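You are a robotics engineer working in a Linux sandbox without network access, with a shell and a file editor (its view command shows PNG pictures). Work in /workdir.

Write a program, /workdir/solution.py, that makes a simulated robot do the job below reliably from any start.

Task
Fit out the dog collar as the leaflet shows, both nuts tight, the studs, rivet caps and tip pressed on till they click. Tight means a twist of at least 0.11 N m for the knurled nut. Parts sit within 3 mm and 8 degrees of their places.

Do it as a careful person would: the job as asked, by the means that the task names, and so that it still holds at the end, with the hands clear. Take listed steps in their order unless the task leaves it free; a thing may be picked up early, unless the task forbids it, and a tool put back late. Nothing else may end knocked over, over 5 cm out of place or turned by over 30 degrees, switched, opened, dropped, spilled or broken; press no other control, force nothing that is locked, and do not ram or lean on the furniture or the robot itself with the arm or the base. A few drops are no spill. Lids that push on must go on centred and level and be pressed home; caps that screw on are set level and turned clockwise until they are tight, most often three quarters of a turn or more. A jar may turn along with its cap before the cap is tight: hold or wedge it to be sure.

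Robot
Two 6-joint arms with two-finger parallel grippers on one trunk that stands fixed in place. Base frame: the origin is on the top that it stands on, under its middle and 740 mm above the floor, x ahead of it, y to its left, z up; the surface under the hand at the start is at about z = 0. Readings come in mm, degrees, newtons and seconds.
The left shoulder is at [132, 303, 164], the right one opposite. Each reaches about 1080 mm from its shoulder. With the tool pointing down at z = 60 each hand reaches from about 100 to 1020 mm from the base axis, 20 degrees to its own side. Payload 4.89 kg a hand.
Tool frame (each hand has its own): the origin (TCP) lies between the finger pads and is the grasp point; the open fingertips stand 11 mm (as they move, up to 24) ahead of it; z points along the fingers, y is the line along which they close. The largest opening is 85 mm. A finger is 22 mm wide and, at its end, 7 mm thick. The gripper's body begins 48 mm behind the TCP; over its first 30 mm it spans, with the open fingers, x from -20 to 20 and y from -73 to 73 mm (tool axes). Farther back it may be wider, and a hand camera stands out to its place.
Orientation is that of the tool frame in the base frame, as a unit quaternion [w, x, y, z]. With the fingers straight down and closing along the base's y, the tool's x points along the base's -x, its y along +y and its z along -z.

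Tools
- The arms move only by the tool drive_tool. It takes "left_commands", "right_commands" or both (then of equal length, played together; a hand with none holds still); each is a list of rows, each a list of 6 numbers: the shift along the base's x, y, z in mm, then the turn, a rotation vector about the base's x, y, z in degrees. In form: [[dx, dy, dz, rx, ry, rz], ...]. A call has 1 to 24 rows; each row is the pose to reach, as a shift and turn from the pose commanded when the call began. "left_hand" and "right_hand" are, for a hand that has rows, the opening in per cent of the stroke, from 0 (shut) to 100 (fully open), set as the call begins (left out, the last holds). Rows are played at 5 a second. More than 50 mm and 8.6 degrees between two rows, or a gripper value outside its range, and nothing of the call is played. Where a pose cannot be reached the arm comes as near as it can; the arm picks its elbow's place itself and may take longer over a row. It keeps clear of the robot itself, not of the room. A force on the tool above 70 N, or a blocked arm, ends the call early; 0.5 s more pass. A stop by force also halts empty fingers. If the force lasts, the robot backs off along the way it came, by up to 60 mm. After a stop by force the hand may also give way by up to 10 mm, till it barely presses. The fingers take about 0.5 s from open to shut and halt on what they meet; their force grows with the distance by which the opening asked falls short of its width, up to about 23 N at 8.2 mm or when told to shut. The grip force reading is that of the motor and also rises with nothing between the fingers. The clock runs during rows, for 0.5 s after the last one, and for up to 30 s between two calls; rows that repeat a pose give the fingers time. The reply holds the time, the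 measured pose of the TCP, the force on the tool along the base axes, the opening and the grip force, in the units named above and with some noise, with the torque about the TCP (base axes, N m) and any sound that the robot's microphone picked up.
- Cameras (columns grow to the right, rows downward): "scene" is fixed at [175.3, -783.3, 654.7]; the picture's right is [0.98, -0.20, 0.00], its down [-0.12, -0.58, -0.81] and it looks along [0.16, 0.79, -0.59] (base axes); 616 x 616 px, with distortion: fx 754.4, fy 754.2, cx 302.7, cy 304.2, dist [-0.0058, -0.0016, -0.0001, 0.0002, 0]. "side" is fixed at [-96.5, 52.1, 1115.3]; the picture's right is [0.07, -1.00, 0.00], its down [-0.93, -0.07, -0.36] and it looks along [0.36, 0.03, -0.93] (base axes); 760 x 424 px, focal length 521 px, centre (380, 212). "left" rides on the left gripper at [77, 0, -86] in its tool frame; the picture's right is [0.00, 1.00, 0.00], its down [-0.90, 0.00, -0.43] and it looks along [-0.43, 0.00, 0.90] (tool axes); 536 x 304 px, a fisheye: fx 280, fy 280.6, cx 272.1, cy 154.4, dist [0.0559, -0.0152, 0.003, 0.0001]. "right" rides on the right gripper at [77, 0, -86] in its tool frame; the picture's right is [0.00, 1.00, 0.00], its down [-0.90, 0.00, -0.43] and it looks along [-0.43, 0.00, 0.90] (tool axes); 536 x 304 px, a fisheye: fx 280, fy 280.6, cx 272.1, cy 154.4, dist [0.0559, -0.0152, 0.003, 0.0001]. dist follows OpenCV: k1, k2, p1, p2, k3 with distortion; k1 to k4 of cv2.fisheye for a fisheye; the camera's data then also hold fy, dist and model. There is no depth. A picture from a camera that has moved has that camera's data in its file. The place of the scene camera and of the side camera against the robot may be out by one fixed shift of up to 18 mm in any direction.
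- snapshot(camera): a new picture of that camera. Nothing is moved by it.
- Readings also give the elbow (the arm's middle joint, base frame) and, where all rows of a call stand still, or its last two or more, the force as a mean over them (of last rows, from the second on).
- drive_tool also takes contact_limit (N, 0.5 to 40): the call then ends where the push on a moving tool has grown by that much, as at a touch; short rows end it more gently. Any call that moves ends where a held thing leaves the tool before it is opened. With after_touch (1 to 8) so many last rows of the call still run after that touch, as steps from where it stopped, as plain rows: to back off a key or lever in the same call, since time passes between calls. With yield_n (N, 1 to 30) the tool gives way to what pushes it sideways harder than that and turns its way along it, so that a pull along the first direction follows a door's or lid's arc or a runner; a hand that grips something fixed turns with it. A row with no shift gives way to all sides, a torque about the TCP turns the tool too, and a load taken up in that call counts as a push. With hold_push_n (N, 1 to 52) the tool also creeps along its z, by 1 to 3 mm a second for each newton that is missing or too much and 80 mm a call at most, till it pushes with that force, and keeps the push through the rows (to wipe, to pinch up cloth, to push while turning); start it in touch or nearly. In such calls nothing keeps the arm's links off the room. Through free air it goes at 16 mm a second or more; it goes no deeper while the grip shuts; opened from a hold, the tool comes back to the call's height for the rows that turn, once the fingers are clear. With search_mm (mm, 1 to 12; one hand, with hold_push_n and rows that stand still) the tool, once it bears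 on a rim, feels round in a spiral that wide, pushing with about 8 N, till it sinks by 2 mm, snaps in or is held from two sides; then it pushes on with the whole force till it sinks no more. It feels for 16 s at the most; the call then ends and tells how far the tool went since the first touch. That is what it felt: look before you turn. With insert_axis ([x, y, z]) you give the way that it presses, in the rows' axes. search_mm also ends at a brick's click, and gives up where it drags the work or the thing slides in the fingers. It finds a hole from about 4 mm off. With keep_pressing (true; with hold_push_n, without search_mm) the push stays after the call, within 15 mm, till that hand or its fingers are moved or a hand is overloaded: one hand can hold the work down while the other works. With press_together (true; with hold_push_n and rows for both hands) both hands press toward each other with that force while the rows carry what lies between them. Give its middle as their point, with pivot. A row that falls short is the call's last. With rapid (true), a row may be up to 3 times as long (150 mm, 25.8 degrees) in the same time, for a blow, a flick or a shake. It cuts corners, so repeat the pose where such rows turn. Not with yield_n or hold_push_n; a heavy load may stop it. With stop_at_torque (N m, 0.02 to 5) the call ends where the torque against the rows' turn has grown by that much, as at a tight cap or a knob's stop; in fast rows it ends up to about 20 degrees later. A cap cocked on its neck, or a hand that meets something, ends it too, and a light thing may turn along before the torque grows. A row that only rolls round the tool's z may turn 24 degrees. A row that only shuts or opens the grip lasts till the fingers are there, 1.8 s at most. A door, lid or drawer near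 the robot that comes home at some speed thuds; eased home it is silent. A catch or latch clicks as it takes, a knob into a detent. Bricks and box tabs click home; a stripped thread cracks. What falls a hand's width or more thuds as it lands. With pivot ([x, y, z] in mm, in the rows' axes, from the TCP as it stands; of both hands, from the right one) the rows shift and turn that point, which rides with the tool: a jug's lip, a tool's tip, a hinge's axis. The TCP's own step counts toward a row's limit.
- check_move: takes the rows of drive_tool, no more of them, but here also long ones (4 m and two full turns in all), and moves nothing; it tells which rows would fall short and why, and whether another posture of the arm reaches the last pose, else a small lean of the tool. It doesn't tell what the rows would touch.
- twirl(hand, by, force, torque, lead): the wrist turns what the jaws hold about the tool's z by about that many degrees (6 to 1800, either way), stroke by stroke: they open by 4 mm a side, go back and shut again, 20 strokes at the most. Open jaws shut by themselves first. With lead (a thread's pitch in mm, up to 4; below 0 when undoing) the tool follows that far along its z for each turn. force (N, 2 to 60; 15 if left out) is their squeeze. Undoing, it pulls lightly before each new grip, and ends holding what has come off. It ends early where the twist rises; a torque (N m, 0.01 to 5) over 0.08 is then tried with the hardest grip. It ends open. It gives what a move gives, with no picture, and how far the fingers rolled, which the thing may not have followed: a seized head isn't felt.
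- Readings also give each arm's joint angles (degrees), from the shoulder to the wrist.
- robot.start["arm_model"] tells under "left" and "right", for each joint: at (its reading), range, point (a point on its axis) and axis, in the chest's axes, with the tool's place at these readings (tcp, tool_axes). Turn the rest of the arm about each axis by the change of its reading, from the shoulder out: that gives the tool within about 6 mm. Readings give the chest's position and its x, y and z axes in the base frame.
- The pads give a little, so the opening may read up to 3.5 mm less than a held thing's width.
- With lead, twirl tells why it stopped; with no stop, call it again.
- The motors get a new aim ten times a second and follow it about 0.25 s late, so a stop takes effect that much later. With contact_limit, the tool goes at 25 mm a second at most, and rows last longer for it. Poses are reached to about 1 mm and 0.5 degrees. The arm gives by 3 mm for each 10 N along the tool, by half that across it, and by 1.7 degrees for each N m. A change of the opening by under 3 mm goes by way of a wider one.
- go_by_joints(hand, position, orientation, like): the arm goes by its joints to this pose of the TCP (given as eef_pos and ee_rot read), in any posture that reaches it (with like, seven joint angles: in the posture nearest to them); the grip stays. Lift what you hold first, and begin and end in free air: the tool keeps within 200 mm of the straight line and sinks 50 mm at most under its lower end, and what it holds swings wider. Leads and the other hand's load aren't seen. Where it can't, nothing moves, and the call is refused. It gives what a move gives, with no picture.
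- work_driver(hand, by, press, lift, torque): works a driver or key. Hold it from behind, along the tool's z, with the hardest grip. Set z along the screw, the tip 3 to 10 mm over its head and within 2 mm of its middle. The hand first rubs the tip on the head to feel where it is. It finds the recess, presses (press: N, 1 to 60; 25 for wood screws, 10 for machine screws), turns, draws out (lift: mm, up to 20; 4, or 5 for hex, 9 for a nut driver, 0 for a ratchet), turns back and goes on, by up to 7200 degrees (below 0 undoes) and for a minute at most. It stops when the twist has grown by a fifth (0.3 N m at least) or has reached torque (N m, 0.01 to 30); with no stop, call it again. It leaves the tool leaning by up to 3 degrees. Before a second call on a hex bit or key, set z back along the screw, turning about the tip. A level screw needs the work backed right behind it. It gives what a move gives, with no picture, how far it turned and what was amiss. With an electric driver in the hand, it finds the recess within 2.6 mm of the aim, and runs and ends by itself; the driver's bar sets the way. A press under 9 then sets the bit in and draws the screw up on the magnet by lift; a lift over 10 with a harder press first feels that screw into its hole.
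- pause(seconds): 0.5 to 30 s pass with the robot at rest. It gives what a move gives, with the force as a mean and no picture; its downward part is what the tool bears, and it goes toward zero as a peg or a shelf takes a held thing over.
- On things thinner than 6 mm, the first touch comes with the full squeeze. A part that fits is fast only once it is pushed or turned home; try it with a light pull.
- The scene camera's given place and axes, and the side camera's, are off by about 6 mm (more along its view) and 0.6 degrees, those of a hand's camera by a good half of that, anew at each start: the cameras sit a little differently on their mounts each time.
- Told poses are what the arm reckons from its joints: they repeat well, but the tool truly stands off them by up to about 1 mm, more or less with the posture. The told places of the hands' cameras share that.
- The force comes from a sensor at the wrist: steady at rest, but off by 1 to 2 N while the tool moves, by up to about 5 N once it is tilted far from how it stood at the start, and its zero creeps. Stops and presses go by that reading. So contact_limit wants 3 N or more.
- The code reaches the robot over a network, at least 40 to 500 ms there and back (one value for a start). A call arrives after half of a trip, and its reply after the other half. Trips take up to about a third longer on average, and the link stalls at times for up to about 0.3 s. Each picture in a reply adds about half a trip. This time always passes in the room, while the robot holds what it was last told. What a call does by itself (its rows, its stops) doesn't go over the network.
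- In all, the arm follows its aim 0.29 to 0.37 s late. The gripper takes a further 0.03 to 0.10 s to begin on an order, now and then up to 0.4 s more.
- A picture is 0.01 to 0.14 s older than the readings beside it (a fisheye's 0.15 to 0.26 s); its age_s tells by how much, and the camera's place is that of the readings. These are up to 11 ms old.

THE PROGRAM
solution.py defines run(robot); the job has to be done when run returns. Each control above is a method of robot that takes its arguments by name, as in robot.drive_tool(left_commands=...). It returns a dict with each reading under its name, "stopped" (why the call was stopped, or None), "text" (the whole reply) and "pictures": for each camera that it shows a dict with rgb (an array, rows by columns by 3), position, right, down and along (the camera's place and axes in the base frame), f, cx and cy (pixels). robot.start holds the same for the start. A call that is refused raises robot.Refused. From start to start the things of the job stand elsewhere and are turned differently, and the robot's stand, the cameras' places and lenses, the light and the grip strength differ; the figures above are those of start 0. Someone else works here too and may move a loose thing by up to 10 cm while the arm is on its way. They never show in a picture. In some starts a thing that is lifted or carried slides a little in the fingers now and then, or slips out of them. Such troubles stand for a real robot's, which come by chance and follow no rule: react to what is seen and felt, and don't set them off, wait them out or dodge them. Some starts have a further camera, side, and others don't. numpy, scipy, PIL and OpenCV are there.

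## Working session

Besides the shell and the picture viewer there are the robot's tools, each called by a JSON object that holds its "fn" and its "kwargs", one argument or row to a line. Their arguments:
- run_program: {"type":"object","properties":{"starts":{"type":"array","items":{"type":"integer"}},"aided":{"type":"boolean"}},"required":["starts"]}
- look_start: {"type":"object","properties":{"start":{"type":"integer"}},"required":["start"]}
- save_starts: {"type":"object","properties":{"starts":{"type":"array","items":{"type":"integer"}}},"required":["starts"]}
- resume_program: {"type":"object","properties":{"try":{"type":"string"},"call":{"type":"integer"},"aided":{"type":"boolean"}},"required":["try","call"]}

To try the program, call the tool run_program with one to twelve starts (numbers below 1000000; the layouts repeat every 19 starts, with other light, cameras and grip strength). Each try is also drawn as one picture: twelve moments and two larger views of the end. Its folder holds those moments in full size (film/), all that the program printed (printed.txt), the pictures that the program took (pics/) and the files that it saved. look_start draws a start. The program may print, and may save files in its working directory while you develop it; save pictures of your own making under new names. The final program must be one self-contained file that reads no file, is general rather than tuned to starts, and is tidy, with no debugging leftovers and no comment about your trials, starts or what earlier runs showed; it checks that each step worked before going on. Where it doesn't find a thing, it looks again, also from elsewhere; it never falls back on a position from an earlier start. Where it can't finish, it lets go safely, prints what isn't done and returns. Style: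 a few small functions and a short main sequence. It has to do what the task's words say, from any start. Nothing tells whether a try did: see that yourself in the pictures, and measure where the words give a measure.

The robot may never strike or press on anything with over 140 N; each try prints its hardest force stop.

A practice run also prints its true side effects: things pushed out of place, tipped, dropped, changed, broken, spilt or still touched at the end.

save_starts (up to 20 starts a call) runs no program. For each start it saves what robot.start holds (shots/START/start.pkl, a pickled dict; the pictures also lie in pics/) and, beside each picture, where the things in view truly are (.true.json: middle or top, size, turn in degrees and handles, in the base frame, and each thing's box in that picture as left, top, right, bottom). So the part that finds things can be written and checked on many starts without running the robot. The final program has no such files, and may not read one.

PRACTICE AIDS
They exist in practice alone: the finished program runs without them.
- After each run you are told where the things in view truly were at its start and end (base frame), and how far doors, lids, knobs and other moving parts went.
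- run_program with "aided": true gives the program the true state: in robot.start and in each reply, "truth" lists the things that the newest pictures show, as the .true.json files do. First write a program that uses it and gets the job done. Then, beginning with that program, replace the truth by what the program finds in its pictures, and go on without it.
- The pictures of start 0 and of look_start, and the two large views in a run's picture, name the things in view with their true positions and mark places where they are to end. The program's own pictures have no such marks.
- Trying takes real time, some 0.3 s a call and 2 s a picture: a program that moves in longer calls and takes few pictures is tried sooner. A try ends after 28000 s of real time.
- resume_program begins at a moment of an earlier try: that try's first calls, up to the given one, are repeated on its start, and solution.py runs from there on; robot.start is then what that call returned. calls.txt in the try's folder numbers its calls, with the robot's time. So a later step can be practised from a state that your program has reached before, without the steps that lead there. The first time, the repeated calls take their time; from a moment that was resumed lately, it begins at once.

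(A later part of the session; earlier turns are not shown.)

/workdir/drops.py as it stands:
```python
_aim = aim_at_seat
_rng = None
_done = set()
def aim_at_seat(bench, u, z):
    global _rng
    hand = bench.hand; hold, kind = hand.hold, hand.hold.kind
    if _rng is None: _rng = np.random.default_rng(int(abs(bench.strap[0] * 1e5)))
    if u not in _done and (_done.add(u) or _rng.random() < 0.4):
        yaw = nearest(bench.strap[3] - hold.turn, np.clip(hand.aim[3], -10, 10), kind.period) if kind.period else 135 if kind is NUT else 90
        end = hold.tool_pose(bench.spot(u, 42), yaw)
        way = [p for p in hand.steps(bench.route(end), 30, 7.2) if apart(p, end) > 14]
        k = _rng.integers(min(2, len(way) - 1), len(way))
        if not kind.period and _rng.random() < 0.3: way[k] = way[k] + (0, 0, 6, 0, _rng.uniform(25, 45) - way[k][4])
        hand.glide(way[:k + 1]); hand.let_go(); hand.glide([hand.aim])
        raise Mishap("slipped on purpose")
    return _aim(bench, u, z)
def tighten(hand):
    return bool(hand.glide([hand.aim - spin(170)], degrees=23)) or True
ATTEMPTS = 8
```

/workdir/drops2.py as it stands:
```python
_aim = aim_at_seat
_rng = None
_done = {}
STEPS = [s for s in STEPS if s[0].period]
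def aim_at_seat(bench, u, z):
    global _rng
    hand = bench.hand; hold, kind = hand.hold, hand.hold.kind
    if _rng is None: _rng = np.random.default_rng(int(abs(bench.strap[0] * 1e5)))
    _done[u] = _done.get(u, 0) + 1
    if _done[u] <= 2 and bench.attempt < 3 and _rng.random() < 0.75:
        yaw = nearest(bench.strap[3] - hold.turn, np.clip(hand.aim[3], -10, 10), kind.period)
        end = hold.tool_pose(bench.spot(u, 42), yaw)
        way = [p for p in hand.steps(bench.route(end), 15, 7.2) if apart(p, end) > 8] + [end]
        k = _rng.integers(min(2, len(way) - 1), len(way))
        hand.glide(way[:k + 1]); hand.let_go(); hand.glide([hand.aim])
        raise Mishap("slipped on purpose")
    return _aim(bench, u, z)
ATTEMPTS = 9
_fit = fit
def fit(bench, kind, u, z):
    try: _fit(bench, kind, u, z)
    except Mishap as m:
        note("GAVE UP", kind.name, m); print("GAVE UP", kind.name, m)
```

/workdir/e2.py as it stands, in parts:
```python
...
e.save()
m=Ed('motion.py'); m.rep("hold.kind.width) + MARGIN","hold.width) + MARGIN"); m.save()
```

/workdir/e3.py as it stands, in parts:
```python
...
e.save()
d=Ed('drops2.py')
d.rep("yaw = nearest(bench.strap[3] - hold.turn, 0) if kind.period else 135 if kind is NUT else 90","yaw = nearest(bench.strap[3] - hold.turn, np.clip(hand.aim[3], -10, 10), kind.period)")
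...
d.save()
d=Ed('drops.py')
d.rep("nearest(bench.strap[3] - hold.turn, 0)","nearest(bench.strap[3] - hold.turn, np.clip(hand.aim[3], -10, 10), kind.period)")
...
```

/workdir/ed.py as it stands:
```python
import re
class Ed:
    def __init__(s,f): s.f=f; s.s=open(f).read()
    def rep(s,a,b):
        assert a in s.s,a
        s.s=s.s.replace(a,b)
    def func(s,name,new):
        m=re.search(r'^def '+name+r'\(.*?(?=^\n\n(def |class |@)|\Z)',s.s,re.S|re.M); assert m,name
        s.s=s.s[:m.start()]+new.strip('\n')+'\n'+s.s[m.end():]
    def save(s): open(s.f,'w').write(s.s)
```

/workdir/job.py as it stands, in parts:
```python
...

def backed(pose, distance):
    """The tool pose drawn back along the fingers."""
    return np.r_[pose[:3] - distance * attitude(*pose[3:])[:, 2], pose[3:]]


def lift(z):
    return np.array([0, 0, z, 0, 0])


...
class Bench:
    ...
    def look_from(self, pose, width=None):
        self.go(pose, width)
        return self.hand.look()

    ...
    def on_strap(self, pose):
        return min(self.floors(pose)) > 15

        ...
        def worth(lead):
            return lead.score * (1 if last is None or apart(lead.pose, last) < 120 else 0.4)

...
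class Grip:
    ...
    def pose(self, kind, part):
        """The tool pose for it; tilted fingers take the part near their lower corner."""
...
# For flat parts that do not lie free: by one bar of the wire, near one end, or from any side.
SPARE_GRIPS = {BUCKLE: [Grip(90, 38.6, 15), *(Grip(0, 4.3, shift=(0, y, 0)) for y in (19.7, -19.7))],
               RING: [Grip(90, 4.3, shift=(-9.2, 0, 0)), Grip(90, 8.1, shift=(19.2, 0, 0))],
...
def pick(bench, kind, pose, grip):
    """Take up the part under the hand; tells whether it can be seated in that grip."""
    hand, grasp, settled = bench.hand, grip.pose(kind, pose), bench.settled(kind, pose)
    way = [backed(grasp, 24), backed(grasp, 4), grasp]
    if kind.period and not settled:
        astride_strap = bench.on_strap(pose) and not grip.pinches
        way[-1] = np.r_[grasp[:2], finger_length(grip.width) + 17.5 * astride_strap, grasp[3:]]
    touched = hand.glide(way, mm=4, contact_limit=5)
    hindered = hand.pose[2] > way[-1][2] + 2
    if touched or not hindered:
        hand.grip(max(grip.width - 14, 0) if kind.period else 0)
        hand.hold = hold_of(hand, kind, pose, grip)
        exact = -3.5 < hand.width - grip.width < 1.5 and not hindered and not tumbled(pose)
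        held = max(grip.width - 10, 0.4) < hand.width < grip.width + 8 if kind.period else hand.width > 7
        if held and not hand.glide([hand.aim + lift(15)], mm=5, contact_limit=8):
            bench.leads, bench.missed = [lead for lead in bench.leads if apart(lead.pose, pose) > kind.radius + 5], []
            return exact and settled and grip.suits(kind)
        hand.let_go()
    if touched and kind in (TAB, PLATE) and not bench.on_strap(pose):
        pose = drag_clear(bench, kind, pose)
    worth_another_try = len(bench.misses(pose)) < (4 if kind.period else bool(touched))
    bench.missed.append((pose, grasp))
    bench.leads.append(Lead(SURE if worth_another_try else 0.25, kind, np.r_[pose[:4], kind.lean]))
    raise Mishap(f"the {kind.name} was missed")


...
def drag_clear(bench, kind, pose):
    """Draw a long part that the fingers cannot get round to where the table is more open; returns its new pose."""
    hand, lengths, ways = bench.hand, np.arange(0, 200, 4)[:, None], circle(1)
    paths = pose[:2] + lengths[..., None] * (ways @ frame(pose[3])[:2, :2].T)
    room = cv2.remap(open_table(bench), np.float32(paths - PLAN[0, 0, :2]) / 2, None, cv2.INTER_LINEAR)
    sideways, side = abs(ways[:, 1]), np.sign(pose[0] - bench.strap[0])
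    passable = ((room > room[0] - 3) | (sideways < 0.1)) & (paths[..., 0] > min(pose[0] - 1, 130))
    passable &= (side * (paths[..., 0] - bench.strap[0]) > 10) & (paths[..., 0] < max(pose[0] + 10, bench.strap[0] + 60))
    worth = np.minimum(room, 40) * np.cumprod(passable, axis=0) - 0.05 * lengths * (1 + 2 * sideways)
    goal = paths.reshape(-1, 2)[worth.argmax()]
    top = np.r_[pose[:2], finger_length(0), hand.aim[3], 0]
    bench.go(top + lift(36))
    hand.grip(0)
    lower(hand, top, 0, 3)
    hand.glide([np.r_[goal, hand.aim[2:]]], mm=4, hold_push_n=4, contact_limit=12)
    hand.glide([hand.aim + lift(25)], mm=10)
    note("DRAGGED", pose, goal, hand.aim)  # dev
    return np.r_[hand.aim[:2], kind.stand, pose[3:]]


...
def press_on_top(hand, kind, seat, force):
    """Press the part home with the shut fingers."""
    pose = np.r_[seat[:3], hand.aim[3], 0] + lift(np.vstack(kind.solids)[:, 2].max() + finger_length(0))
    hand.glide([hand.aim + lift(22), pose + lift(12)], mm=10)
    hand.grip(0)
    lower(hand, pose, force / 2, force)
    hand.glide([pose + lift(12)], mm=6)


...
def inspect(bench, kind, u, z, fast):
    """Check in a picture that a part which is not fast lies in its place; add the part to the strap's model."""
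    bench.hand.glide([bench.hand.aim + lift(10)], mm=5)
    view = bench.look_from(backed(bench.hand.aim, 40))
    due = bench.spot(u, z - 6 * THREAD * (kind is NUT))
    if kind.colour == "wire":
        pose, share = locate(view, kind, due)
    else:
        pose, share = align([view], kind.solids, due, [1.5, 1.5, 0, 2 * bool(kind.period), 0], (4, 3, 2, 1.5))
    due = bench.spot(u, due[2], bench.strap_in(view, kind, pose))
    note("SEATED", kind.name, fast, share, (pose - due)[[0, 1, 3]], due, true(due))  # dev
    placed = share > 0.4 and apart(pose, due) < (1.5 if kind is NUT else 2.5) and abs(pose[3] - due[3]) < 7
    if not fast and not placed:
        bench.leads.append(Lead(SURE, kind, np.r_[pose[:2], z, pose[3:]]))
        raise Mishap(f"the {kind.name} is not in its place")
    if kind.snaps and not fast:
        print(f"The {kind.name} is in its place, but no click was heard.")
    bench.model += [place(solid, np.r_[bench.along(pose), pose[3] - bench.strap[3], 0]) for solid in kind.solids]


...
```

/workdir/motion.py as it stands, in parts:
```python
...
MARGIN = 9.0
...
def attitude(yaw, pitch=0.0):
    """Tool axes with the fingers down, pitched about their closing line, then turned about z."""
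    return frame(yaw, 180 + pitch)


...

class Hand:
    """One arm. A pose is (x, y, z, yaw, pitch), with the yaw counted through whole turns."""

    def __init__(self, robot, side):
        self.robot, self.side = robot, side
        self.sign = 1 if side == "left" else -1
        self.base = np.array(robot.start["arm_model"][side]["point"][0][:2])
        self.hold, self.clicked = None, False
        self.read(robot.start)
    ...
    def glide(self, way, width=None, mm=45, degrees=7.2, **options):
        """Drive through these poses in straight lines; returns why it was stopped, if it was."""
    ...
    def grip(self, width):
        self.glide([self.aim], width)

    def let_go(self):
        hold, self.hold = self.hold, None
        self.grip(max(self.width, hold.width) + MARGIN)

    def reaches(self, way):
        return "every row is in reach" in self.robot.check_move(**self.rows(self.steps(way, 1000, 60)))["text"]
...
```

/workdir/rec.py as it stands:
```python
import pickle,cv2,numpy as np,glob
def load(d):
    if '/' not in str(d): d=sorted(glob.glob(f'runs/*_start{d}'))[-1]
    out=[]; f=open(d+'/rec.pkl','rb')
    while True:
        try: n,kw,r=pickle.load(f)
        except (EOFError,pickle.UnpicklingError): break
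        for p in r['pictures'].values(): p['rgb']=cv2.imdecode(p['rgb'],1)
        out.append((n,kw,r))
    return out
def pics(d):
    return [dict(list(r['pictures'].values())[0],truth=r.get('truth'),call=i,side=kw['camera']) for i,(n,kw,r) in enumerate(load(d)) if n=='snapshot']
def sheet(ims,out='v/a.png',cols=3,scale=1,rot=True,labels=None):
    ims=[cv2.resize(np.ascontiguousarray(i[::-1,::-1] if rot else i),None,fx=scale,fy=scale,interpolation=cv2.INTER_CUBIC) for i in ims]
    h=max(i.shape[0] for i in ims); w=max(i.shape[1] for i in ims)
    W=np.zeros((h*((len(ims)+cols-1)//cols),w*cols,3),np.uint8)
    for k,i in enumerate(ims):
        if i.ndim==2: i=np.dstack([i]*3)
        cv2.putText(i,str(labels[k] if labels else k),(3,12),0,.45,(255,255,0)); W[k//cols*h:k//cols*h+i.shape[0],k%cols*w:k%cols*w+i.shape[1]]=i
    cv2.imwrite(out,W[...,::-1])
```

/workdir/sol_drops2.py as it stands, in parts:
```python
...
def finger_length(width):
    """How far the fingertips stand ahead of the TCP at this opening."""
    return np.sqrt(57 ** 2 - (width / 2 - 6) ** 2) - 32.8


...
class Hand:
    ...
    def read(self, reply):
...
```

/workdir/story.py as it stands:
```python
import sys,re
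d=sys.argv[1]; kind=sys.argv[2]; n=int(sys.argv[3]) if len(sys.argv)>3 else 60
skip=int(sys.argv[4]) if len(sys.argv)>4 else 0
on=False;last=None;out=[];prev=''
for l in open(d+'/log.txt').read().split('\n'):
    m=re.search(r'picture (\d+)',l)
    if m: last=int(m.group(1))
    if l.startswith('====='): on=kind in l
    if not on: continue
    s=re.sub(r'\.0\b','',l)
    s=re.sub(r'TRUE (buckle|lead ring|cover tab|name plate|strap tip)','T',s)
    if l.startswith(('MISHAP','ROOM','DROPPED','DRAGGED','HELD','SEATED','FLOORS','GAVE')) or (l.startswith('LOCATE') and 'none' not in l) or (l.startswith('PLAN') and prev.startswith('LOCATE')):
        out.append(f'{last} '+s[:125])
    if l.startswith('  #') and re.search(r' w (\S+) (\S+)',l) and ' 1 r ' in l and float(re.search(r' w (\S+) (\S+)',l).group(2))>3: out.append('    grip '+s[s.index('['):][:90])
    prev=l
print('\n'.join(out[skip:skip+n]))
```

```bash
cd /workdir; cat > dr.sh <<'E'
for d in runs/$1_start*; do echo == $d; grep "DROPPED\|MISHAP\|GAVE\|SEATED\|DRAGGED" $d/log.txt | sed -E 's/DROPPED (.*) \[[^]]*\] \[[^]]*, ([0-9.]+)\] tilt/D \1 z\2 t/; s/DRAGGED.*/drag/; s/MISHAP (the )?//; s/\.0\b//g; s/SEATED ([a-z ]+) (True|False).*/SEAT/; s/no [a-z ]+ could be taken up/none/; s/[a-z ]+ was missed/miss/; s/part slipped out of the fingers/SLIP/; s/[a-z ]+ has slid in the fingers/slid/; s/[a-z ]+ does not go on/noon/; s/[a-z ]+ is not in its place/notin/; s/(GAVE UP).*/\1/' | grep -v "on purpose" | tr '\n' ';' | sed 's/;D /\n  D /g' | cut -c1-160; echo; done
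E
sh dr.sh 030; grep -B6 -A3 "above 70\|force on the tool rose\|70 N" runs/030_start219/log.txt | cut -c1-200 | head -30
```

```text
== runs/030_start209
D buckle z7 t 12 uv [-269, -91];miss;SLIP
  D buckle z10 t 24 uv [-103, -63];none;none;none;none;none;none;GAVE UP
  D lead ring z8 t 16 uv [-190, -69]
  D lead ring z15 t 2 uv [-85, -53];SEAT;drag;miss
  D cover tab z14 t 10 uv [-113, -80]
  D cover tab z3 t 0 uv [-34, -137];SEAT;SEAT
  D strap tip z6 t 180 uv [135, -69]
  D strap tip z6 t 180 uv [170, -61];slid;slid;SEAT;notin;SEAT;notin;noon;noon;noon;GAVE UP;

== runs/030_start217
SEAT
  D lead ring z15 t 10 uv [-155, -39];SEAT;SEAT
  D name plate z19 t 0 uv [30, -0];miss;miss;SEAT;SEAT;

== runs/030_start218
SEAT
  D lead ring z6 t 11 uv [-154, -67];SEAT
  D cover tab z6 t 13 uv [-115, -67];drag;miss
  D cover tab z15 t 15 uv [-97, -170];SEAT
  D name plate z7 t 0 uv [-56, -113]
  D name plate z2 t 0 uv [1, -116];SEAT;SEAT;

== runs/030_start219
D buckle z3 t 0 uv [-250, -70];miss;miss;miss;miss;miss;miss;miss;miss;GAVE UP
  D lead ring z14 t 30 uv [-172, -85];miss;miss;SEAT
  D cover tab z9 t 16 uv [-143, -60];drag;miss;drag;miss;SEAT
  D name plate z19 t 0 uv [29, -15];SLIP
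  D name plate z10 t 26 uv [33, -47];drag;miss;drag;miss;miss;drag;miss;drag;miss;miss;SLIP
  D name plate z2 t 0 uv [86, -165];GAVE UP;SEAT;

== runs/030_start220
SEAT;SEAT
  D cover tab z3 t 0 uv [-181, -61];drag;miss;SEAT
  D name plate z7 t 0 uv [-90, -140]
  D name plate z2 t 0 uv [2, -86];SEAT;SEAT;

== runs/030_start221
D buckle z8 t 0 uv [-179, -184];slid;SEAT;slid
  D lead ring z3 t 0 uv [-135, -60];miss;SEAT
  D cover tab z3 t 0 uv [-171, -68];drag;miss;SEAT;SEAT;SEAT;

== runs/030_start222
D buckle z10 t 18 uv [-242, -55];miss;miss;miss;miss;noon;noon;noon;noon;GAVE UP;noon;none;none;none;none;none;none;none;none;GAVE UP
  D cover tab z3 t 0 uv [-92, -69];drag;miss
  D cover tab z5 t 173 uv [-174, -71];noon;SEAT;SEAT;miss
  D strap tip z5 t 11 uv [186, -99]
  D strap tip z13 t 19 uv [200, -46];miss;SEAT;

== runs/030_start227
SEAT
  D lead ring z12 t 24 uv [-160, -48];SLIP
  D lead ring z20 t 0 uv [-129, 0];SEAT
  D cover tab z5 t 7 uv [-124, -60];drag;miss;drag;miss;drag;miss;drag;miss;drag;miss;drag;miss;drag;miss;drag;miss;GAVE UP;drag;miss;miss;drag;miss;miss;SEAT;S

PLAN [314.27, 268.59, 22.21, 91.1, 0.0] w44 a0.0 t0 cost 0.32
  #203 444.1 2 r [314.0, 268.2, 118.0] 91 F [1.0, -1.2, 0.2] Mz 0.0 w 52.8 0.0 
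  #204 448.2 15 r [314.5, 268.4, 50.8] 91 F [-0.1, -1.4, 0.8] Mz 0.0 w 52.8 0.0 
  #205 picture 47
LOCATE lead ring 0.94 [314.38, 262.13, 0.0, 271.1, 0.0] TRUE lead ring [314.0, 263.0, 3.0] yaw -88.0 tilt 0 [0.0, 5.0]
  #206 451.8 9 r [314.7, 268.6, 22.0] 91 F [0.8, -1.3, 0.5] Mz 0.02 w 52.8 0.0 
  #207 453.2 1 r [315.3, 268.9, 27.2] 91 F [0.1, -1.1, 0.8] Mz 0.02 w 30.0 0.2 stops so far: 1, the hardest at 70 N / stopped in row 1 (right hand): the force on the tool passed its limit at 70 N (the
  #208 455.2 1 r [315.3, 268.9, 27.2] 91 F [0.2, -0.5, -0.1] Mz -0.01 w 52.8 0.0 stops so far: 1, the hardest at 70 N
MISHAP the lead ring was missed
===== lead ring -129
  #209 456.5 1 r [315.3, 269.0, 27.3] 91 F [0.2, -0.3, -0.1] Mz 0.01 w 52.8 0.0 stops so far: 1, the hardest at 70 N
PLAN [314.09, 277.33, 24.37, 1.1, 0.0] w4.3 a0.0 t0 cost 5.82
  #211 461.4 15 r [313.9, 277.6, 119.0] 2 F [0.2, -1.1, -0.3] Mz -0.01 w 52.8 0.0 stops so far: 1, the hardest at 70 N
  #212 picture 48
FLOORS 0.0 {0: 0.93, 5: 0.46, 13: 0.39}
LOCATE lead ring 0.94 [306.98, 262.48, 0.0, 270.48, 0.0] TRUE lead ring [307.0, 264.0, 3.0] yaw -90.0 tilt 0 [0.0, 5.0]
PLAN [306.85, 277.68, 24.37, 0.48, 0.0] w4.3 a0.0 t0 cost 5.81
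  #214 465.1 2 r [307.1, 277.5, 119.8] 1 F [0.6, -0.8, 0.0] Mz 0.0 w 84.8 0.0 stops so far: 1, the hardest at 70 N
  #215 469.2 15 r [307.4, 277.5, 51.8] 1 F [0.3, -1.4, 0.8] Mz 0.01 w 84.8 0.0 stops so far: 1, the hardest at 70 N
  #216 picture 49
LOCATE lead ring 0.92 [307.45, 262.95, 0.0, 270.48, 0.0] TRUE lead ring [307.0, 264.0, 3.0] yaw -90.0 tilt 0 [0.0, 5.0]
  #217 471.6 1 r [307.4, 277.5, 51.8] 1 F [0.0, -1.5, 1.0] Mz 0.01 w 12.8 0.1 stops so far: 1, the hardest at 70 N
  #218 474.5 9 r [306.9, 278.3, 24.4] 1 F [0.7, -0.9, 0.3] Mz 0.0 w 12.8 0.1 stops so far: 1, the hardest at 70 N
  #219 476.0 1 r [307.2, 278.7, 27.8] 1 F [-1.4, -2.4, 7.8] Mz 0.0 w 0.0 26.4 stops so far: 1, the hardest at 70 N
  #220 478.0 1 r [307.2, 278.6, 27.8] 1 F [-0.2, -1.1, 0.5] Mz 0.0 w 12.8 0.1 stops so far: 1, the hardest at 70 N
MISHAP the lead ring was missed
===== lead ring -129
  #221 479.7 1 r [307.2, 278.7, 27.8] 1 F [-0.2, -0.5, 0.9] Mz 0.0 w 52.8 0.0 stops so far: 1, the hardest at 70 N
PLAN [307.56, 249.75, 24.47, 0.48, 0.0] w8.1 a0.0 t0 cost 8.11
  #223 482.1 4 r [307.5, 249.6, 116.1] 1 F [-0.2, -1.5, 0.0] Mz -0.01 w 52.8 0.1 stops so far: 1, the hardest at 70 N
```

```bash
cd /workdir && python3 - <<'E'
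import re,glob
# every closing on a wire part lying flat on the table: z before, z after, width
for f in sorted(glob.glob('runs/030_start*/log.txt')+glob.glob('runs/028_start*/log.txt')+glob.glob('runs/027_start*/log.txt')):
    L=open(f).read().split('\n'); out=[]
    for i,l in enumerate(L):
        if re.match(r'LOCATE (buckle|lead ring).*tilt 0 \[0.0, 5.0\]',l):
            seq=[x for x in L[i+1:i+5]]
            c=[re.match(r'  #\d+ \S+ (\d+) r \[\S+, \S+, (\S+)\] (\S+) F \[\S+, \S+, (\S+)\] Mz \S+ w (\S+) (\S+)',x) for x in seq]
            for a,b in zip(c,c[1:]):
                if a and b and float(a.group(2))<32 and b.group(1)=='1' and float(b.group(5))<float(a.group(5))-3:
                    out.append(f"{l.split()[1][0]} z{a.group(2)}>{b.group(2)} F{a.group(4)}>{b.group(4)} w{float(a.group(5)):.0f}>{b.group(5)}"); break
    if out: print(f.split('/')[1],' | '.join(out[:9]))
E
```

```text
027_start190 b z22.6>22.6 F0.9>0.9 w53>44.0 | l z22.2>22.4 F0.8>1.3 w54>44.0
027_start192 l z25.3>28.4 F1.3>6.7 w54>30.7 | l z22.3>22.4 F0.1>1.4 w54>44.0
027_start193 l z22.5>22.5 F0.2>0.4 w53>44.0
027_start194 b z24.9>28.0 F1.2>6.0 w54>29.5 | b z25.2>27.0 F1.5>4.1 w53>30.5 | b z25.2>28.4 F0.8>6.7 w54>30.5 | b z22.0>22.2 F-0.2>0.5 w53>43.9 | l z22.5>22.5 F0.1>0.1 w53>43.9
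027_start195 b z22.1>22.6 F0.6>2.3 w54>44.2
027_start196 b z21.7>22.5 F0.6>3.0 w54>43.9 | b z22.3>22.6 F0.8>2.0 w53>44.4 | b z22.2>22.6 F0.5>2.0 w53>43.9
027_start197 l z22.1>22.1 F0.4>0.0 w54>44.2
028_start199 b z22.4>22.6 F-0.1>0.1 w53>44.0 | l z22.4>22.5 F-0.2>0.0 w53>44.0
028_start200 b z22.2>23.1 F0.5>3.2 w53>44.0 | l z25.4>25.3 F2.4>2.3 w14>5.3 | l z22.4>23.2 F0.0>2.1 w53>44.0
028_start201 b z21.7>22.1 F-0.2>0.3 w53>43.9
028_start202 b z21.9>22.1 F0.4>0.9 w53>44.0
028_start208 b z24.7>24.7 F0.4>0.6 w13>4.8 | b z22.3>22.4 F0.3>0.6 w53>43.9
030_start209 b z22.5>22.6 F0.4>0.6 w53>44.1 | l z22.4>22.5 F-0.8>-0.6 w53>44.1 | l z22.4>22.7 F-0.6>-0.8 w54>44.1
030_start217 l z22.3>22.5 F0.3>0.6 w53>44.0
030_start218 l z21.3>22.4 F0.8>1.0 w53>44.0
030_start219 b z28.4>28.4 F0.6>-0.2 w13>0.0 | b z28.3>28.2 F1.2>0.1 w13>0.0 | b z28.3>28.3 F0.7>-0.5 w14>0.0 | b z31.4>31.4 F1.6>0.3 w53>30.4 | l z22.0>27.2 F0.5>0.8 w53>30.0 | l z24.4>27.8 F0.3>7.8 w13>0.0 | l z24.0>23.9 F0.1>0.4 w17>9.2 | l z21.9>22.0 F0.6>1.3 w53>43.9
030_start221 b z21.8>22.0 F0.0>0.2 w53>44.0 | b z22.2>22.4 F0.8>1.1 w53>44.0 | l z22.0>22.1 F-0.2>0.5 w53>44.0 | l z24.3>24.4 F0.2>0.9 w13>4.8 | l z22.4>22.4 F0.4>0.4 w53>44.0
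030_start222 b z22.6>22.6 F0.8>0.6 w53>44.0 | b z22.4>22.5 F0.5>1.2 w53>44.0 | b z22.2>22.2 F0.5>1.5 w53>44.0 | b z21.8>22.1 F0.6>1.7 w53>44.0
030_start227 b z24.4>24.4 F1.6>0.5 w14>4.9 | b z22.2>22.4 F1.1>1.2 w53>43.9 | l z22.7>22.9 F0.3>0.6 w53>43.9 | l z22.3>22.4 F1.0>0.7 w53>43.9
```

```bash
cd /workdir && python3 story.py runs/030_start219 "buckle" 30 5 | cut -c1-120; python3 - <<'E'
from rec import *
A=pics('runs/030_start219')
ks=[17,18,20,22,47,49]
sheet([A[k]['rgb'] for k in ks],cols=3,scale=1,labels=ks)
E
```

```text
14 MISHAP slipped on purpose
15 DROPPED buckle [326.2, 191.7, 71.9] [325, 199, 3] tilt 0 uv [-250, -70]
17 FLOORS 0 {0: 0.86, 5: 0.51, 13: 0.43}
17 LOCATE buckle 0.86 [324.4, 198.37, 0, 73.29, 0] T [325, 199, 3] yaw -108 tilt 0 [0, 5]
17 PLAN [338.77, 194.05, 22.93, -16.71, 0] w38.6 a15 t0 cost 77.73
18 LOCATE buckle 0.83 [324.87, 198.37, 0, 73.29, 0] T [325, 199, 3] yaw -108 tilt 0 [0, 5]
18 MISHAP the buckle was missed
19 FLOORS 0 {0: 0.87, 5: 0.51, 13: 0.44}
19 LOCATE buckle 0.86 [324.52, 197.3, 0, 71.88, 0] T [325, 199, 3] yaw -108 tilt 0 [0, 5]
19 PLAN [305.79, 203.43, 24.37, -108.12, 0] w4.3 a0 t0 cost 59.27
20 LOCATE buckle 0.86 [325.46, 197.3, 0, 73.88, 0] T [325, 199, 3] yaw -108 tilt 0 [0, 5]
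    grip [306.7, 202.8, 28.4] -106 F [0.3, -0.9, -0.2] Mz 0 w 0 28.9 
20 MISHAP the buckle was missed
21 FLOORS 0 {0: 0.86, 5: 0.51, 13: 0.42}
21 LOCATE buckle 0.87 [324.4, 197.66, 0, 71.92, 0] T [325, 199, 3] yaw -108 tilt 0 [0, 5]
21 PLAN [343.12, 191.54, 24.37, 71.92, 0] w4.3 a0 t0 cost 67.22
22 LOCATE buckle 0.87 [324.87, 198.6, 0, 71.92, 0] T [325, 199, 3] yaw -108 tilt 0 [0, 5]
    grip [343.1, 192.3, 35.5] 72 F [0.9, -0.5, 0] Mz 0 w 0 29.1 
22 MISHAP the buckle was missed
23 FLOORS 0 {0: 0.86, 5: 0.51, 13: 0.43}
23 LOCATE buckle 0.87 [324.52, 197.55, 0, 72.95, 0] T [325, 199, 3] yaw -108 tilt 0 [0, 5]
23 PLAN [305.69, 203.33, 24.37, 72.95, 0] w4.3 a0 t0 cost 102.62
24 LOCATE buckle 0.85 [324.99, 198.02, 0, 72.95, 0] T [325, 199, 3] yaw -108 tilt 0 [0, 5]
    grip [306.2, 203.3, 28.2] 73 F [0.7, -0.7, 0.1] Mz 0.01 w 0 30 
24 MISHAP the buckle was missed
25 FLOORS 0 {0: 0.87, 5: 0.51, 13: 0.44}
25 LOCATE buckle 0.87 [324.64, 197.67, 0, 73.29, 0] T [325, 199, 3] yaw -108 tilt 0 [0, 5]
25 PLAN [343.51, 192.01, 24.37, -106.71, 0] w4.3 a0 t0 cost 121.36
26 LOCATE buckle 0.86 [324.64, 197.67, 0, 73.29, 0] T [325, 199, 3] yaw -108 tilt 0 [0, 5]
    grip [343.6, 191.8, 35.6] -107 F [0.1, -0.4, 0.7] Mz 0.01 w 0 29.9 
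```

View /workdir/v/a.png

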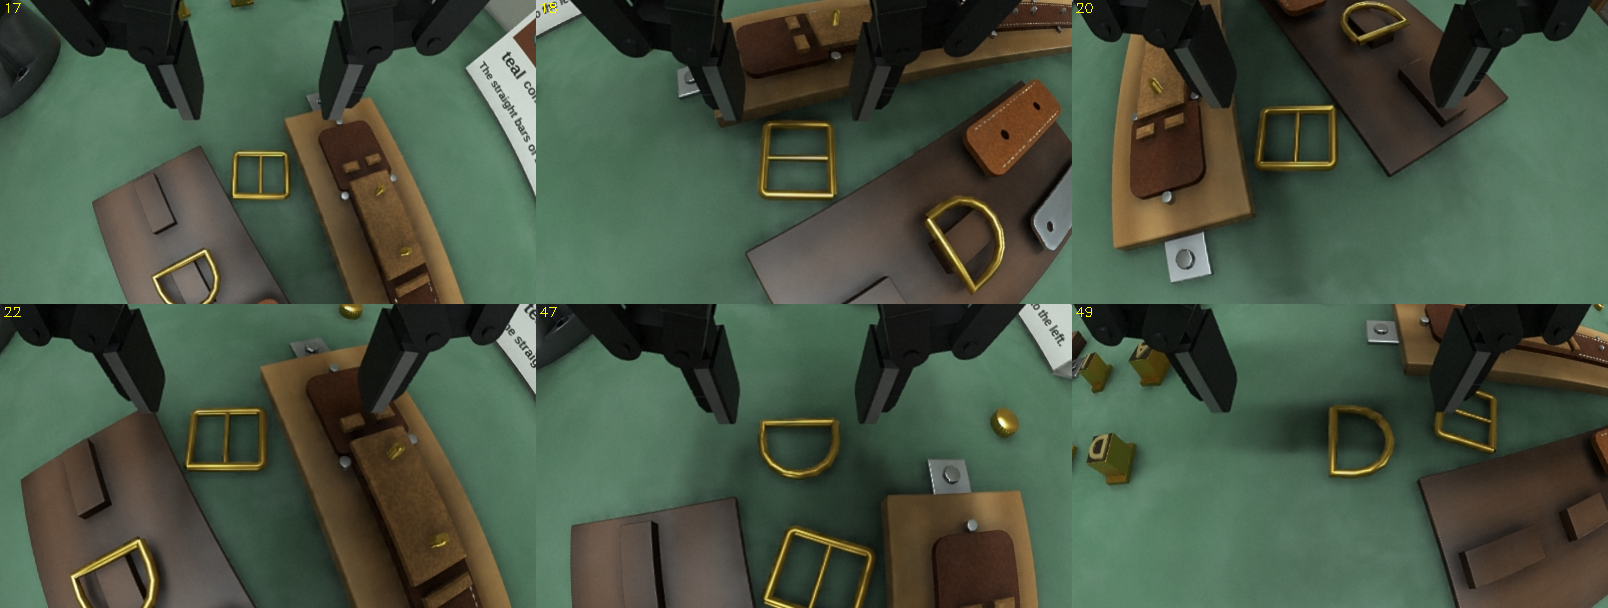

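```bash
cd /workdir && python3 story.py runs/030_start222 "buckle" 44 5 | grep -v FLOORS| cut -c1-120; echo; python3 story.py runs/030_start209 "buckle" 16 19 | cut -c1-120; echo; python3 story.py runs/030_start227 "cover tab" 70 5 | grep "DRAGGED\|PLAN\|LOCATE" | awk '/LOCATE/{l=$0} /PLAN/{p=$NF} /DRAGGED/{print l, "cost", p; print}' | cut -c1-140
```

```text
14 MISHAP slipped on purpose
15 DROPPED buckle [253.8, 286.3, 71.6] [240, 292, 10] tilt 18 uv [-242, -55]
17 LOCATE buckle 0.62 [240.41, 295.37, 0, 87.29, 0] T [240, 292, 10] yaw -97 tilt 18 [-1, 20]
17 PLAN [220.73, 296.3, 24.37, 87.29, 0] w4.3 a0 t0 cost 142.87
18 LOCATE buckle 0.54 [240.9, 295.87, 0, 87.29, 0] T [240, 292, 10] yaw -97 tilt 18 [-1, 20]
    grip [221.5, 297.2, 29.2] 87 F [0, 0, 0.5] Mz -0.03 w 0 17.8 
18 MISHAP the buckle was missed
19 LOCATE buckle 0.65 [255.5, 289.1, 5, 83.4, 0] T [256, 293, 15] yaw -93 tilt 15 [6, 23]
19 PLAN [235.93, 291.37, 27.27, -96.6, 0] w4.3 a0 t0 cost 5.43
20 LOCATE buckle 0.55 [256.97, 287.63, 5, 83.4, 0] T [256, 293, 15] yaw -93 tilt 15 [6, 23]
    grip [237.5, 289.7, 33.7] -96 F [0, 0.1, 0.9] Mz -0.03 w 0 18.3 
20 MISHAP the buckle was missed
21 LOCATE buckle 0.7 [272.51, 293.77, 5, 86.69, 0] T [272, 289, 20] yaw -96 tilt 17 [10, 29]
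21 PLAN [252.84, 294.91, 27.27, 86.69, 0] w4.3 a0 t0 cost 156.03
22 LOCATE buckle 0.46 [274.48, 295.75, 5, 88.69, 0] T [272, 289, 20] yaw -96 tilt 17 [10, 29]
    grip [254.6, 296.7, 44.4] 88 F [0.4, 0.4, 0.9] Mz -0.01 w 0 18.1 
22 MISHAP the buckle was missed
23 LOCATE buckle 0.75 [276.24, 291.89, 13, 82.16, 0] T [277, 290, 20] yaw -99 tilt 9 [14, 26]
23 PLAN [256.72, 294.58, 35.27, 82.16, 0] w4.3 a0 t0 cost 140.73
24 LOCATE buckle 0.67 [278.2, 292.87, 13, 84.16, 0] T [277, 290, 20] yaw -99 tilt 9 [14, 26]
    grip [258.8, 294.8, 40.9] 84 F [0.4, -0.2, 3.7] Mz -0.03 w 0 17.6 
24 MISHAP the buckle was missed
25 LOCATE buckle 0.76 [277.11, 288.15, 13, 83.41, 0] T [278, 290, 20] yaw -95 tilt 0 [17, 22]
25 PLAN [257.54, 290.41, 35.27, -96.59, 0] w4.3 a0 t0 cost 145.78
26 LOCATE buckle 0.74 [277.6, 287.16, 13, 83.41, 0] T [278, 290, 20] yaw -95 tilt 0 [17, 22]
    grip [257.8, 289.3, 38.5] -96 F [0.4, 0.2, -0.1] Mz 0.07 w 5.2 19.9 
26 ROOM 45.14 [208, 48, 0, -180, 0]
27 LOCATE buckle 0.94 [205.45, 60.04, 0, 0, 0] T [205, 60, 3] yaw 1 tilt 0 [0, 5]
27 PLAN [205.45, 60.04, 22.21, 0, 0] w44 a0 t0 cost 1.45
28 LOCATE buckle 0.94 [205.45, 60.04, 0, 0, 0] T [205, 60, 3] yaw 1 tilt 0 [0, 5]
    grip [205.7, 59.8, 22.6] 0 F [0.5, 0.6, 0.6] Mz -0.02 w 44 21.8 
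29 HELD buckle fit 0.58 [0.3, 0.08, 0] -1.47 [0.58, 0.57, 0.48, 0.44] [294.15, 288.53, 41.11, 89.95, 0] T [295, 288, 44]
29 MISHAP the buckle does not go on
29 ROOM 45.14 [208, 48, 0, 0, 0]
30 LOCATE buckle 0.95 [207.64, 47.64, 0, 0, 0] T [207, 48, 3] yaw 0 tilt 0 [0, 5]
30 PLAN [207.64, 47.64, 22.21, 0, 0] w44 a0 t0 cost 0
31 LOCATE buckle 0.95 [208.12, 48.12, 0, 0, 0] T [207, 48, 3] yaw 0 tilt 0 [0, 5]

21 FLOORS 0 {0: 0.93, 5: 0.45, 13: 0.37}
21 LOCATE buckle 0.94 [223.63, 73.21, 0, 0, 0] T [223, 73, 3] yaw 0 tilt 0 [0, 5]
21 PLAN [223.63, 73.21, 22.21, 0, 0] w44 a0 t0 cost 0
22 LOCATE buckle 0.94 [223.63, 73.21, 0, 0, 0] T [223, 73, 3] yaw 0 tilt 0 [0, 5]
    grip [224, 73.1, 22.6] 0 F [0.3, 0.7, 0.6] Mz 0.02 w 44.1 42.9 
22 MISHAP the part slipped out of the fingers
23 DROPPED buckle [260, 169.6, 71.8] [282, 153, 10] tilt 24 uv [-103, -63]
25 FLOORS 0 {0: 0.23, 5: 0.26, 13: 0.26}
28 FLOORS 0 {0: 0.23, 5: 0.28, 13: 0.26}
35 FLOORS 0 {0: 0.23, 5: 0.28, 13: 0.26}
36 FLOORS 0 {0: 0.24, 5: 0.28, 13: 0.26}
37 FLOORS 5 {0: 0.01, 5: 0.41, 13: 0.36}
38 FLOORS 13 {0: 0.01, 5: 0.36, 13: 0.31}
39 FLOORS 0 {0: 0.23, 5: 0.26, 13: 0.26}
40 FLOORS 0 {0: 0.23, 5: 0.27, 13: 0.26}
41 FLOORS 0 {0: 0.15, 5: 0.27, 13: 0.25}

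51 LOCATE cover tab 0.74 [237.22, 223.11, 5, 93.76, 0] T [236, 224, 5] yaw -86 tilt 7 [0, 11] cost 259.36
51 DRAGGED [237.22, 223.11, 5, 93.76, 0] [224.38, 418.69] [224.46, 418.57, 51.8, 93.76, 0]
63 LOCATE cover tab 0.47 [235.98, 257.99, 5, 87.41, 0] T [235, 262, 3] yaw -93 tilt 0 [0, 5] cost 173.82
63 DRAGGED [235.98, 257.99, 5, 87.41, 0] [243.56, 425.82] [243.53, 425.78, 53.46, 87.41, 0]
65 LOCATE cover tab 0.55 [240.76, 413, 5, 89.39, 0] T [240, 415, 3] yaw -91 tilt 0 [0, 5] cost 121.78
65 DRAGGED [240.76, 413, 5, 89.39, 0] [240.89, 425] [240.88, 424.88, 52.2, 89.39, 0]
67 LOCATE cover tab 0.47 [241.67, 422.43, 5, 84.7, 0] T [242, 424, 3] yaw -94 tilt 0 [0, 5] cost 114.35
67 DRAGGED [241.67, 422.43, 5, 84.7, 0] [242.04, 426.42] [242, 426.36, 52.2, 84.7, 0]
69 LOCATE cover tab 0.93 [244.05, 426.15, 0, 84.42, 0] T [243, 426, 3] yaw -95 tilt 0 [0, 5] cost 120.41
69 DRAGGED [244.05, 426.15, 0, 84.42, 0] [244.05, 426.15] [244.23, 426.23, 51.6, -95.58, 0]
71 LOCATE cover tab 0.87 [246.18, 427.75, 0, 82.35, 0] T [245, 428, 3] yaw -97 tilt 0 [0, 5] cost 98.31
71 DRAGGED [246.18, 427.75, 0, 82.35, 0] [246.18, 427.75] [246.07, 427.79, 51, 82.35, 0]
74 LOCATE cover tab 0.85 [244.75, 428.54, 0, 82.04, 0] T [244, 429, 3] yaw -98 tilt 0 [0, 5] cost 146.17
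74 DRAGGED [244.75, 428.54, 0, 82.04, 0] [244.75, 428.54] [244.56, 428.56, 52.1, 82.3, 0]
85 LOCATE cover tab 0.87 [243.93, 428.61, 0, 82.02, 0] T [243, 429, 3] yaw -98 tilt 0 [0, 5] cost 167.55
85 DRAGGED [243.93, 428.61, 0, 82.02, 0] [243.93, 428.61] [243.96, 428.61, 51.9, -97.98, 0]
```

```bash
cd /workdir && grep -n "picture 29$" -A14 runs/030_start222/log.txt | cut -c1-150; grep -n "picture 70$" -A6 runs/030_start227/log.txt | cut -c1-170; python3 - <<'E'
from rec import *
A=pics('runs/030_start222');B=pics('runs/030_start209');C=pics('runs/030_start227')
sheet([A[17]['rgb'],A[19]['rgb'],A[29]['rgb'],B[25]['rgb'],C[63]['rgb'],C[69]['rgb']],cols=3,scale=1,labels=[17,19,29,25,63,69])
E
```

```text
182:  #128 picture 29
183-HELD buckle fit 0.58 [0.3, 0.08, 0.0] -1.47 [0.58, 0.57, 0.48, 0.44] [294.15, 288.53, 41.11, 89.95, 0.0] TRUE buckle [295.0, 288.0, 44.0] yaw 90.0
184-STRAP 0.35 [-0.51, 0.03, -0.39, -0.0, -0.01]
185-  #129 235.4 6 r [295.0, 288.9, 51.6] 90 F [-0.3, -0.1, 0.7] Mz -0.02 w 44.0 22.3 
186-  #130 237.0 12 r [294.9, 289.1, 49.8] 90 F [-0.3, 0.2, 1.5] Mz -0.01 w 44.0 22.4 stopped in row 5 (right hand): the force on the tool changed by 
187-LOWERED 4 [-0.31, 0.09, 10.2, -0.28, 0.16] False
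188-  #131 238.4 11 r [294.5, 289.2, 49.6] 90 F [0.5, -0.1, 1.3] Mz -0.03 w 44.0 21.6 stopped in row 4 (right hand): the force on the tool changed by 
189-LOWERED 4 [-0.71, 0.19, 10.0, -0.28, 0.16] False
190-MISHAP the buckle does not go on
191-===== buckle -239
192-ROOM 45.14 [208.0, 48.0, 0.0, 0.0, 0.0]
193-PLAN [208.0, 48.0, 22.21, 0.0, 0.0] w44 a0.0 t0 cost 0.0
194-  #134 243.2 19 r [208.3, 47.3, 44.8] 0 F [-0.1, 0.2, 0.5] Mz -0.01 w 44.0 21.7 
195-  #135 247.8 24 r [207.6, 48.3, 22.5] 0 F [0.0, 0.3, 1.3] Mz -0.01 w 44.0 21.3 stopped in row 20 (right hand): the force on the tool changed by as
196-LOWERED 3 [-0.61, 0.3, -0.1, 0.0, 0.11] False
453:  #342 picture 70
454-FLOORS 0.0 {0: 0.6, 5: 0.54, 13: 0.44}
455-LOCATE cover tab 0.93 [246.25, 427.69, 0.0, 82.5, 0.0] TRUE cover tab [245.0, 428.0, 3.0] yaw -97.0 tilt 0 [0.0, 5.0]
456-PLAN [250.17, 457.43, 23.7, 82.5, 0.0] w31 a30 t0 cost 98.31
457-  #344 706.8 3 r [249.7, 457.3, 118.2] 83 F [0.6, -1.2, -0.2] Mz -0.01 w 40.0 0.1 
458-  #345 710.7 15 r [249.8, 456.9, 52.3] 83 F [0.5, -1.0, 0.8] Mz 0.02 w 40.0 0.1 
459-  #346 picture 71
```

View /workdir/v/a.png

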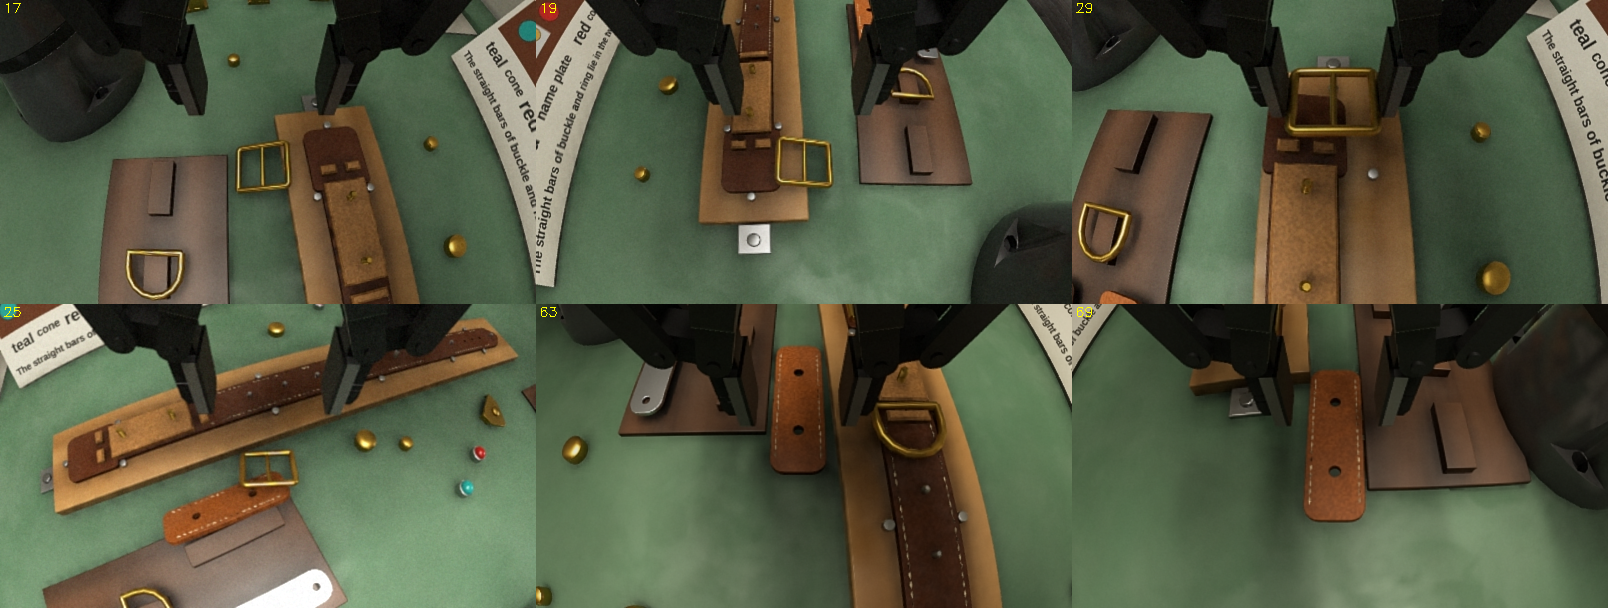

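```bash
cd /workdir && cat > e4.py <<'E'
from ed import Ed
e=Ed('job.py'); m=Ed('motion.py')
B='''def backed(pose, distance):
    """The tool pose drawn back along the fingers."""
    return np.r_[pose[:3] - distance * attitude(*pose[3:])[:, 2], pose[3:]]


'''
e.rep(B,''); m.rep('class Hand:',B+'class Hand:')
m.rep('''    def let_go(self):
''','''    def let_go(self):
        """Open a little and draw back from the part."""
''')
m.rep('''hold.width) + MARGIN)
''','''hold.width) + MARGIN)
        self.glide([backed(self.aim, 8), backed(self.aim, 22)], mm=7)
''')
m.save()
e.rep('''    hand.glide([hand.aim + lift(22), pose + lift(12)], mm=10)
''','''    hand.glide([pose + lift(12)], mm=10)
''')
e.rep('''    bench.hand.glide([bench.hand.aim + lift(10)], mm=5)
    view = bench.look_from(backed(bench.hand.aim, 40))
''','''    view = bench.look_from(backed(bench.hand.aim, 28))
''')
e.rep('''    if kind.period and not settled:
        astride_strap = bench.on_strap(pose) and not grip.pinches
        way[-1] = np.r_[grasp[:2], finger_length(grip.width) + 17.5 * astride_strap, grasp[3:]]
    touched = hand.glide(way, mm=4, contact_limit=5)
    hindered = hand.pose[2] > way[-1][2] + 2
''','''    if kind.period and (not settled or pose[2] == 0):
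        lowest = 17.5 if bench.on_strap(pose) and not grip.pinches else -5
        way[-1] = np.r_[grasp[:2], finger_length(grip.width) + lowest, grasp[3:]]
    touched = hand.glide(way, mm=4, contact_limit=5)
    hindered = hand.pose[2] > grasp[2] + 2
''')
e.rep("for y in (19.7, -19.7))]","for y in (0, 19.7, -19.7))]")
e.rep("    goal = paths.reshape(-1, 2)[worth.argmax()]","    goal = paths[8:].reshape(-1, 2)[worth[8:].argmax()]")
e.save()
d=Ed('drops2.py'); d.rep("hand.let_go(); hand.glide([hand.aim])","hand.hold = None; hand.grip(hand.width + 11); hand.glide([hand.aim])"); d.save()
d=Ed('drops.py'); d.rep("hand.let_go(); hand.glide([hand.aim])","hand.hold = None; hand.grip(hand.width + 11); hand.glide([hand.aim])"); d.save()
E
python3 e4.py; grep -n "def press_on_top" -A10 job.py;  grep -n "def inspect" -A6 job.py; grep -h -B1 -A6 "DRAGGED" runs/030_start219/log.txt | grep -v "^PLAN\|=====" | cut -c1-150 | tail -22
```

```text
602:def press_on_top(hand, kind, seat, force):
603-    """Press the part home with the shut fingers."""
604-    pose = np.r_[seat[:3], hand.aim[3], 0] + lift(np.vstack(kind.solids)[:, 2].max() + finger_length(0))
605-    hand.glide([pose + lift(12)], mm=10)
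606-    hand.grip(0)
607-    lower(hand, pose, force / 2, force)
608-    hand.glide([pose + lift(12)], mm=6)
609-
610-
611-def slip_on(hand, kind, pose):
612-    """Lower the part and, where it catches, feel round for its seat; tells whether it went on."""
640:def inspect(bench, kind, u, z, fast):
641-    """Check in a picture that a part which is not fast lies in its place; add the part to the strap's model."""
642-    view = bench.look_from(backed(bench.hand.aim, 28))
643-    due = bench.spot(u, z - 6 * THREAD * (kind is NUT))
644-    if kind.colour == "wire":
645-        pose, share = locate(view, kind, due)
646-    else:
--
  #429 914.4 4 r [312.7, -97.8, 50.0] -73 F [0.1, -0.9, -0.7] Mz -0.01 w 0.0 29.4 stops so far: 1, the hardest at 70 N
DRAGGED [343.6, -88.6, 0.0, 106.59, 0.0] [312.93, -97.74] [312.94, -97.75, 50.0, -73.41, 0.0]
MISHAP the name plate was missed
  #430 916.0 1 r [312.8, -97.8, 50.0] -73 F [0.3, -1.1, -0.4] Mz -0.01 w 32.9 0.0 stops so far: 1, the hardest at 70 N
  #432 922.4 24 r [313.0, -97.7, 115.7] 93 F [-0.1, -0.5, 0.1] Mz -0.01 w 32.9 0.0 stops so far: 1, the hardest at 70 N
  #433 924.1 3 r [313.0, -97.5, 119.3] 107 F [0.6, -0.8, 0.1] Mz 0.0 w 32.9 0.0 stops so far: 1, the hardest at 70 N
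--
  #459 979.2 4 r [313.9, -97.7, 50.3] -72 F [0.5, -0.2, 0.2] Mz 0.0 w 0.0 29.7 stops so far: 1, the hardest at 70 N
DRAGGED [312.92, -93.56, 0.0, 107.54, 0.0] [314.13, -97.37] [313.97, -97.41, 51.07, -72.46, 0.0]
MISHAP the name plate was missed
  #460 980.7 1 r [314.0, -97.6, 50.4] -72 F [0.6, -0.2, 0.3] Mz 0.0 w 32.9 0.1 stops so far: 1, the hardest at 70 N
  #462 983.1 4 r [305.9, -72.3, 118.3] -72 F [0.2, 0.2, -0.5] Mz -0.02 w 32.9 0.0 stops so far: 1, the hardest at 70 N
  #463 picture 88
--
  #476 1012.5 4 r [313.1, -95.2, 49.1] -72 F [0.3, -0.3, 0.4] Mz -0.01 w 0.0 28.7 stops so far: 1, the hardest at 70 N
DRAGGED [313.2, -95.23, 0.0, 107.21, 0.0] [313.2, -95.23] [313.13, -95.28, 49.1, -72.79, 0.0]
MISHAP the name plate was missed
  #477 1016.5 14 r [319.8, -109.3, 250.1] 6 F [1.6, -0.9, 1.0] Mz -0.02 w 85.2 0.1 stops so far: 1, the hardest at 70 N
  #478 picture 90
AGAIN ['0.92 [314. -96.   0.]', '0.43 [349. -84.   5.]', '0.39 [311. -82.   0.]', '0.38 [349. -86.  13.]']
  #479 1021.3 1 r [319.8, -109.3, 250.0] 6 F [1.6, -0.5, 1.2] Mz 0.02 w 33.6 0.1 stops so far: 1, the hardest at 70 N
```

```bash
cd /workdir && python3 - <<'E'
from ed import Ed
d=Ed('drops2.py'); d.rep('print("GAVE UP", kind.name, m)','print("GAVE UP", kind.name, m); raise'); d.rep("ATTEMPTS = 9","ATTEMPTS = 8"); d.save()
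E
./build.sh vision.py motion.py job.py drops2.py debug.py
```

```text
1250 /workdir/solution.py
```

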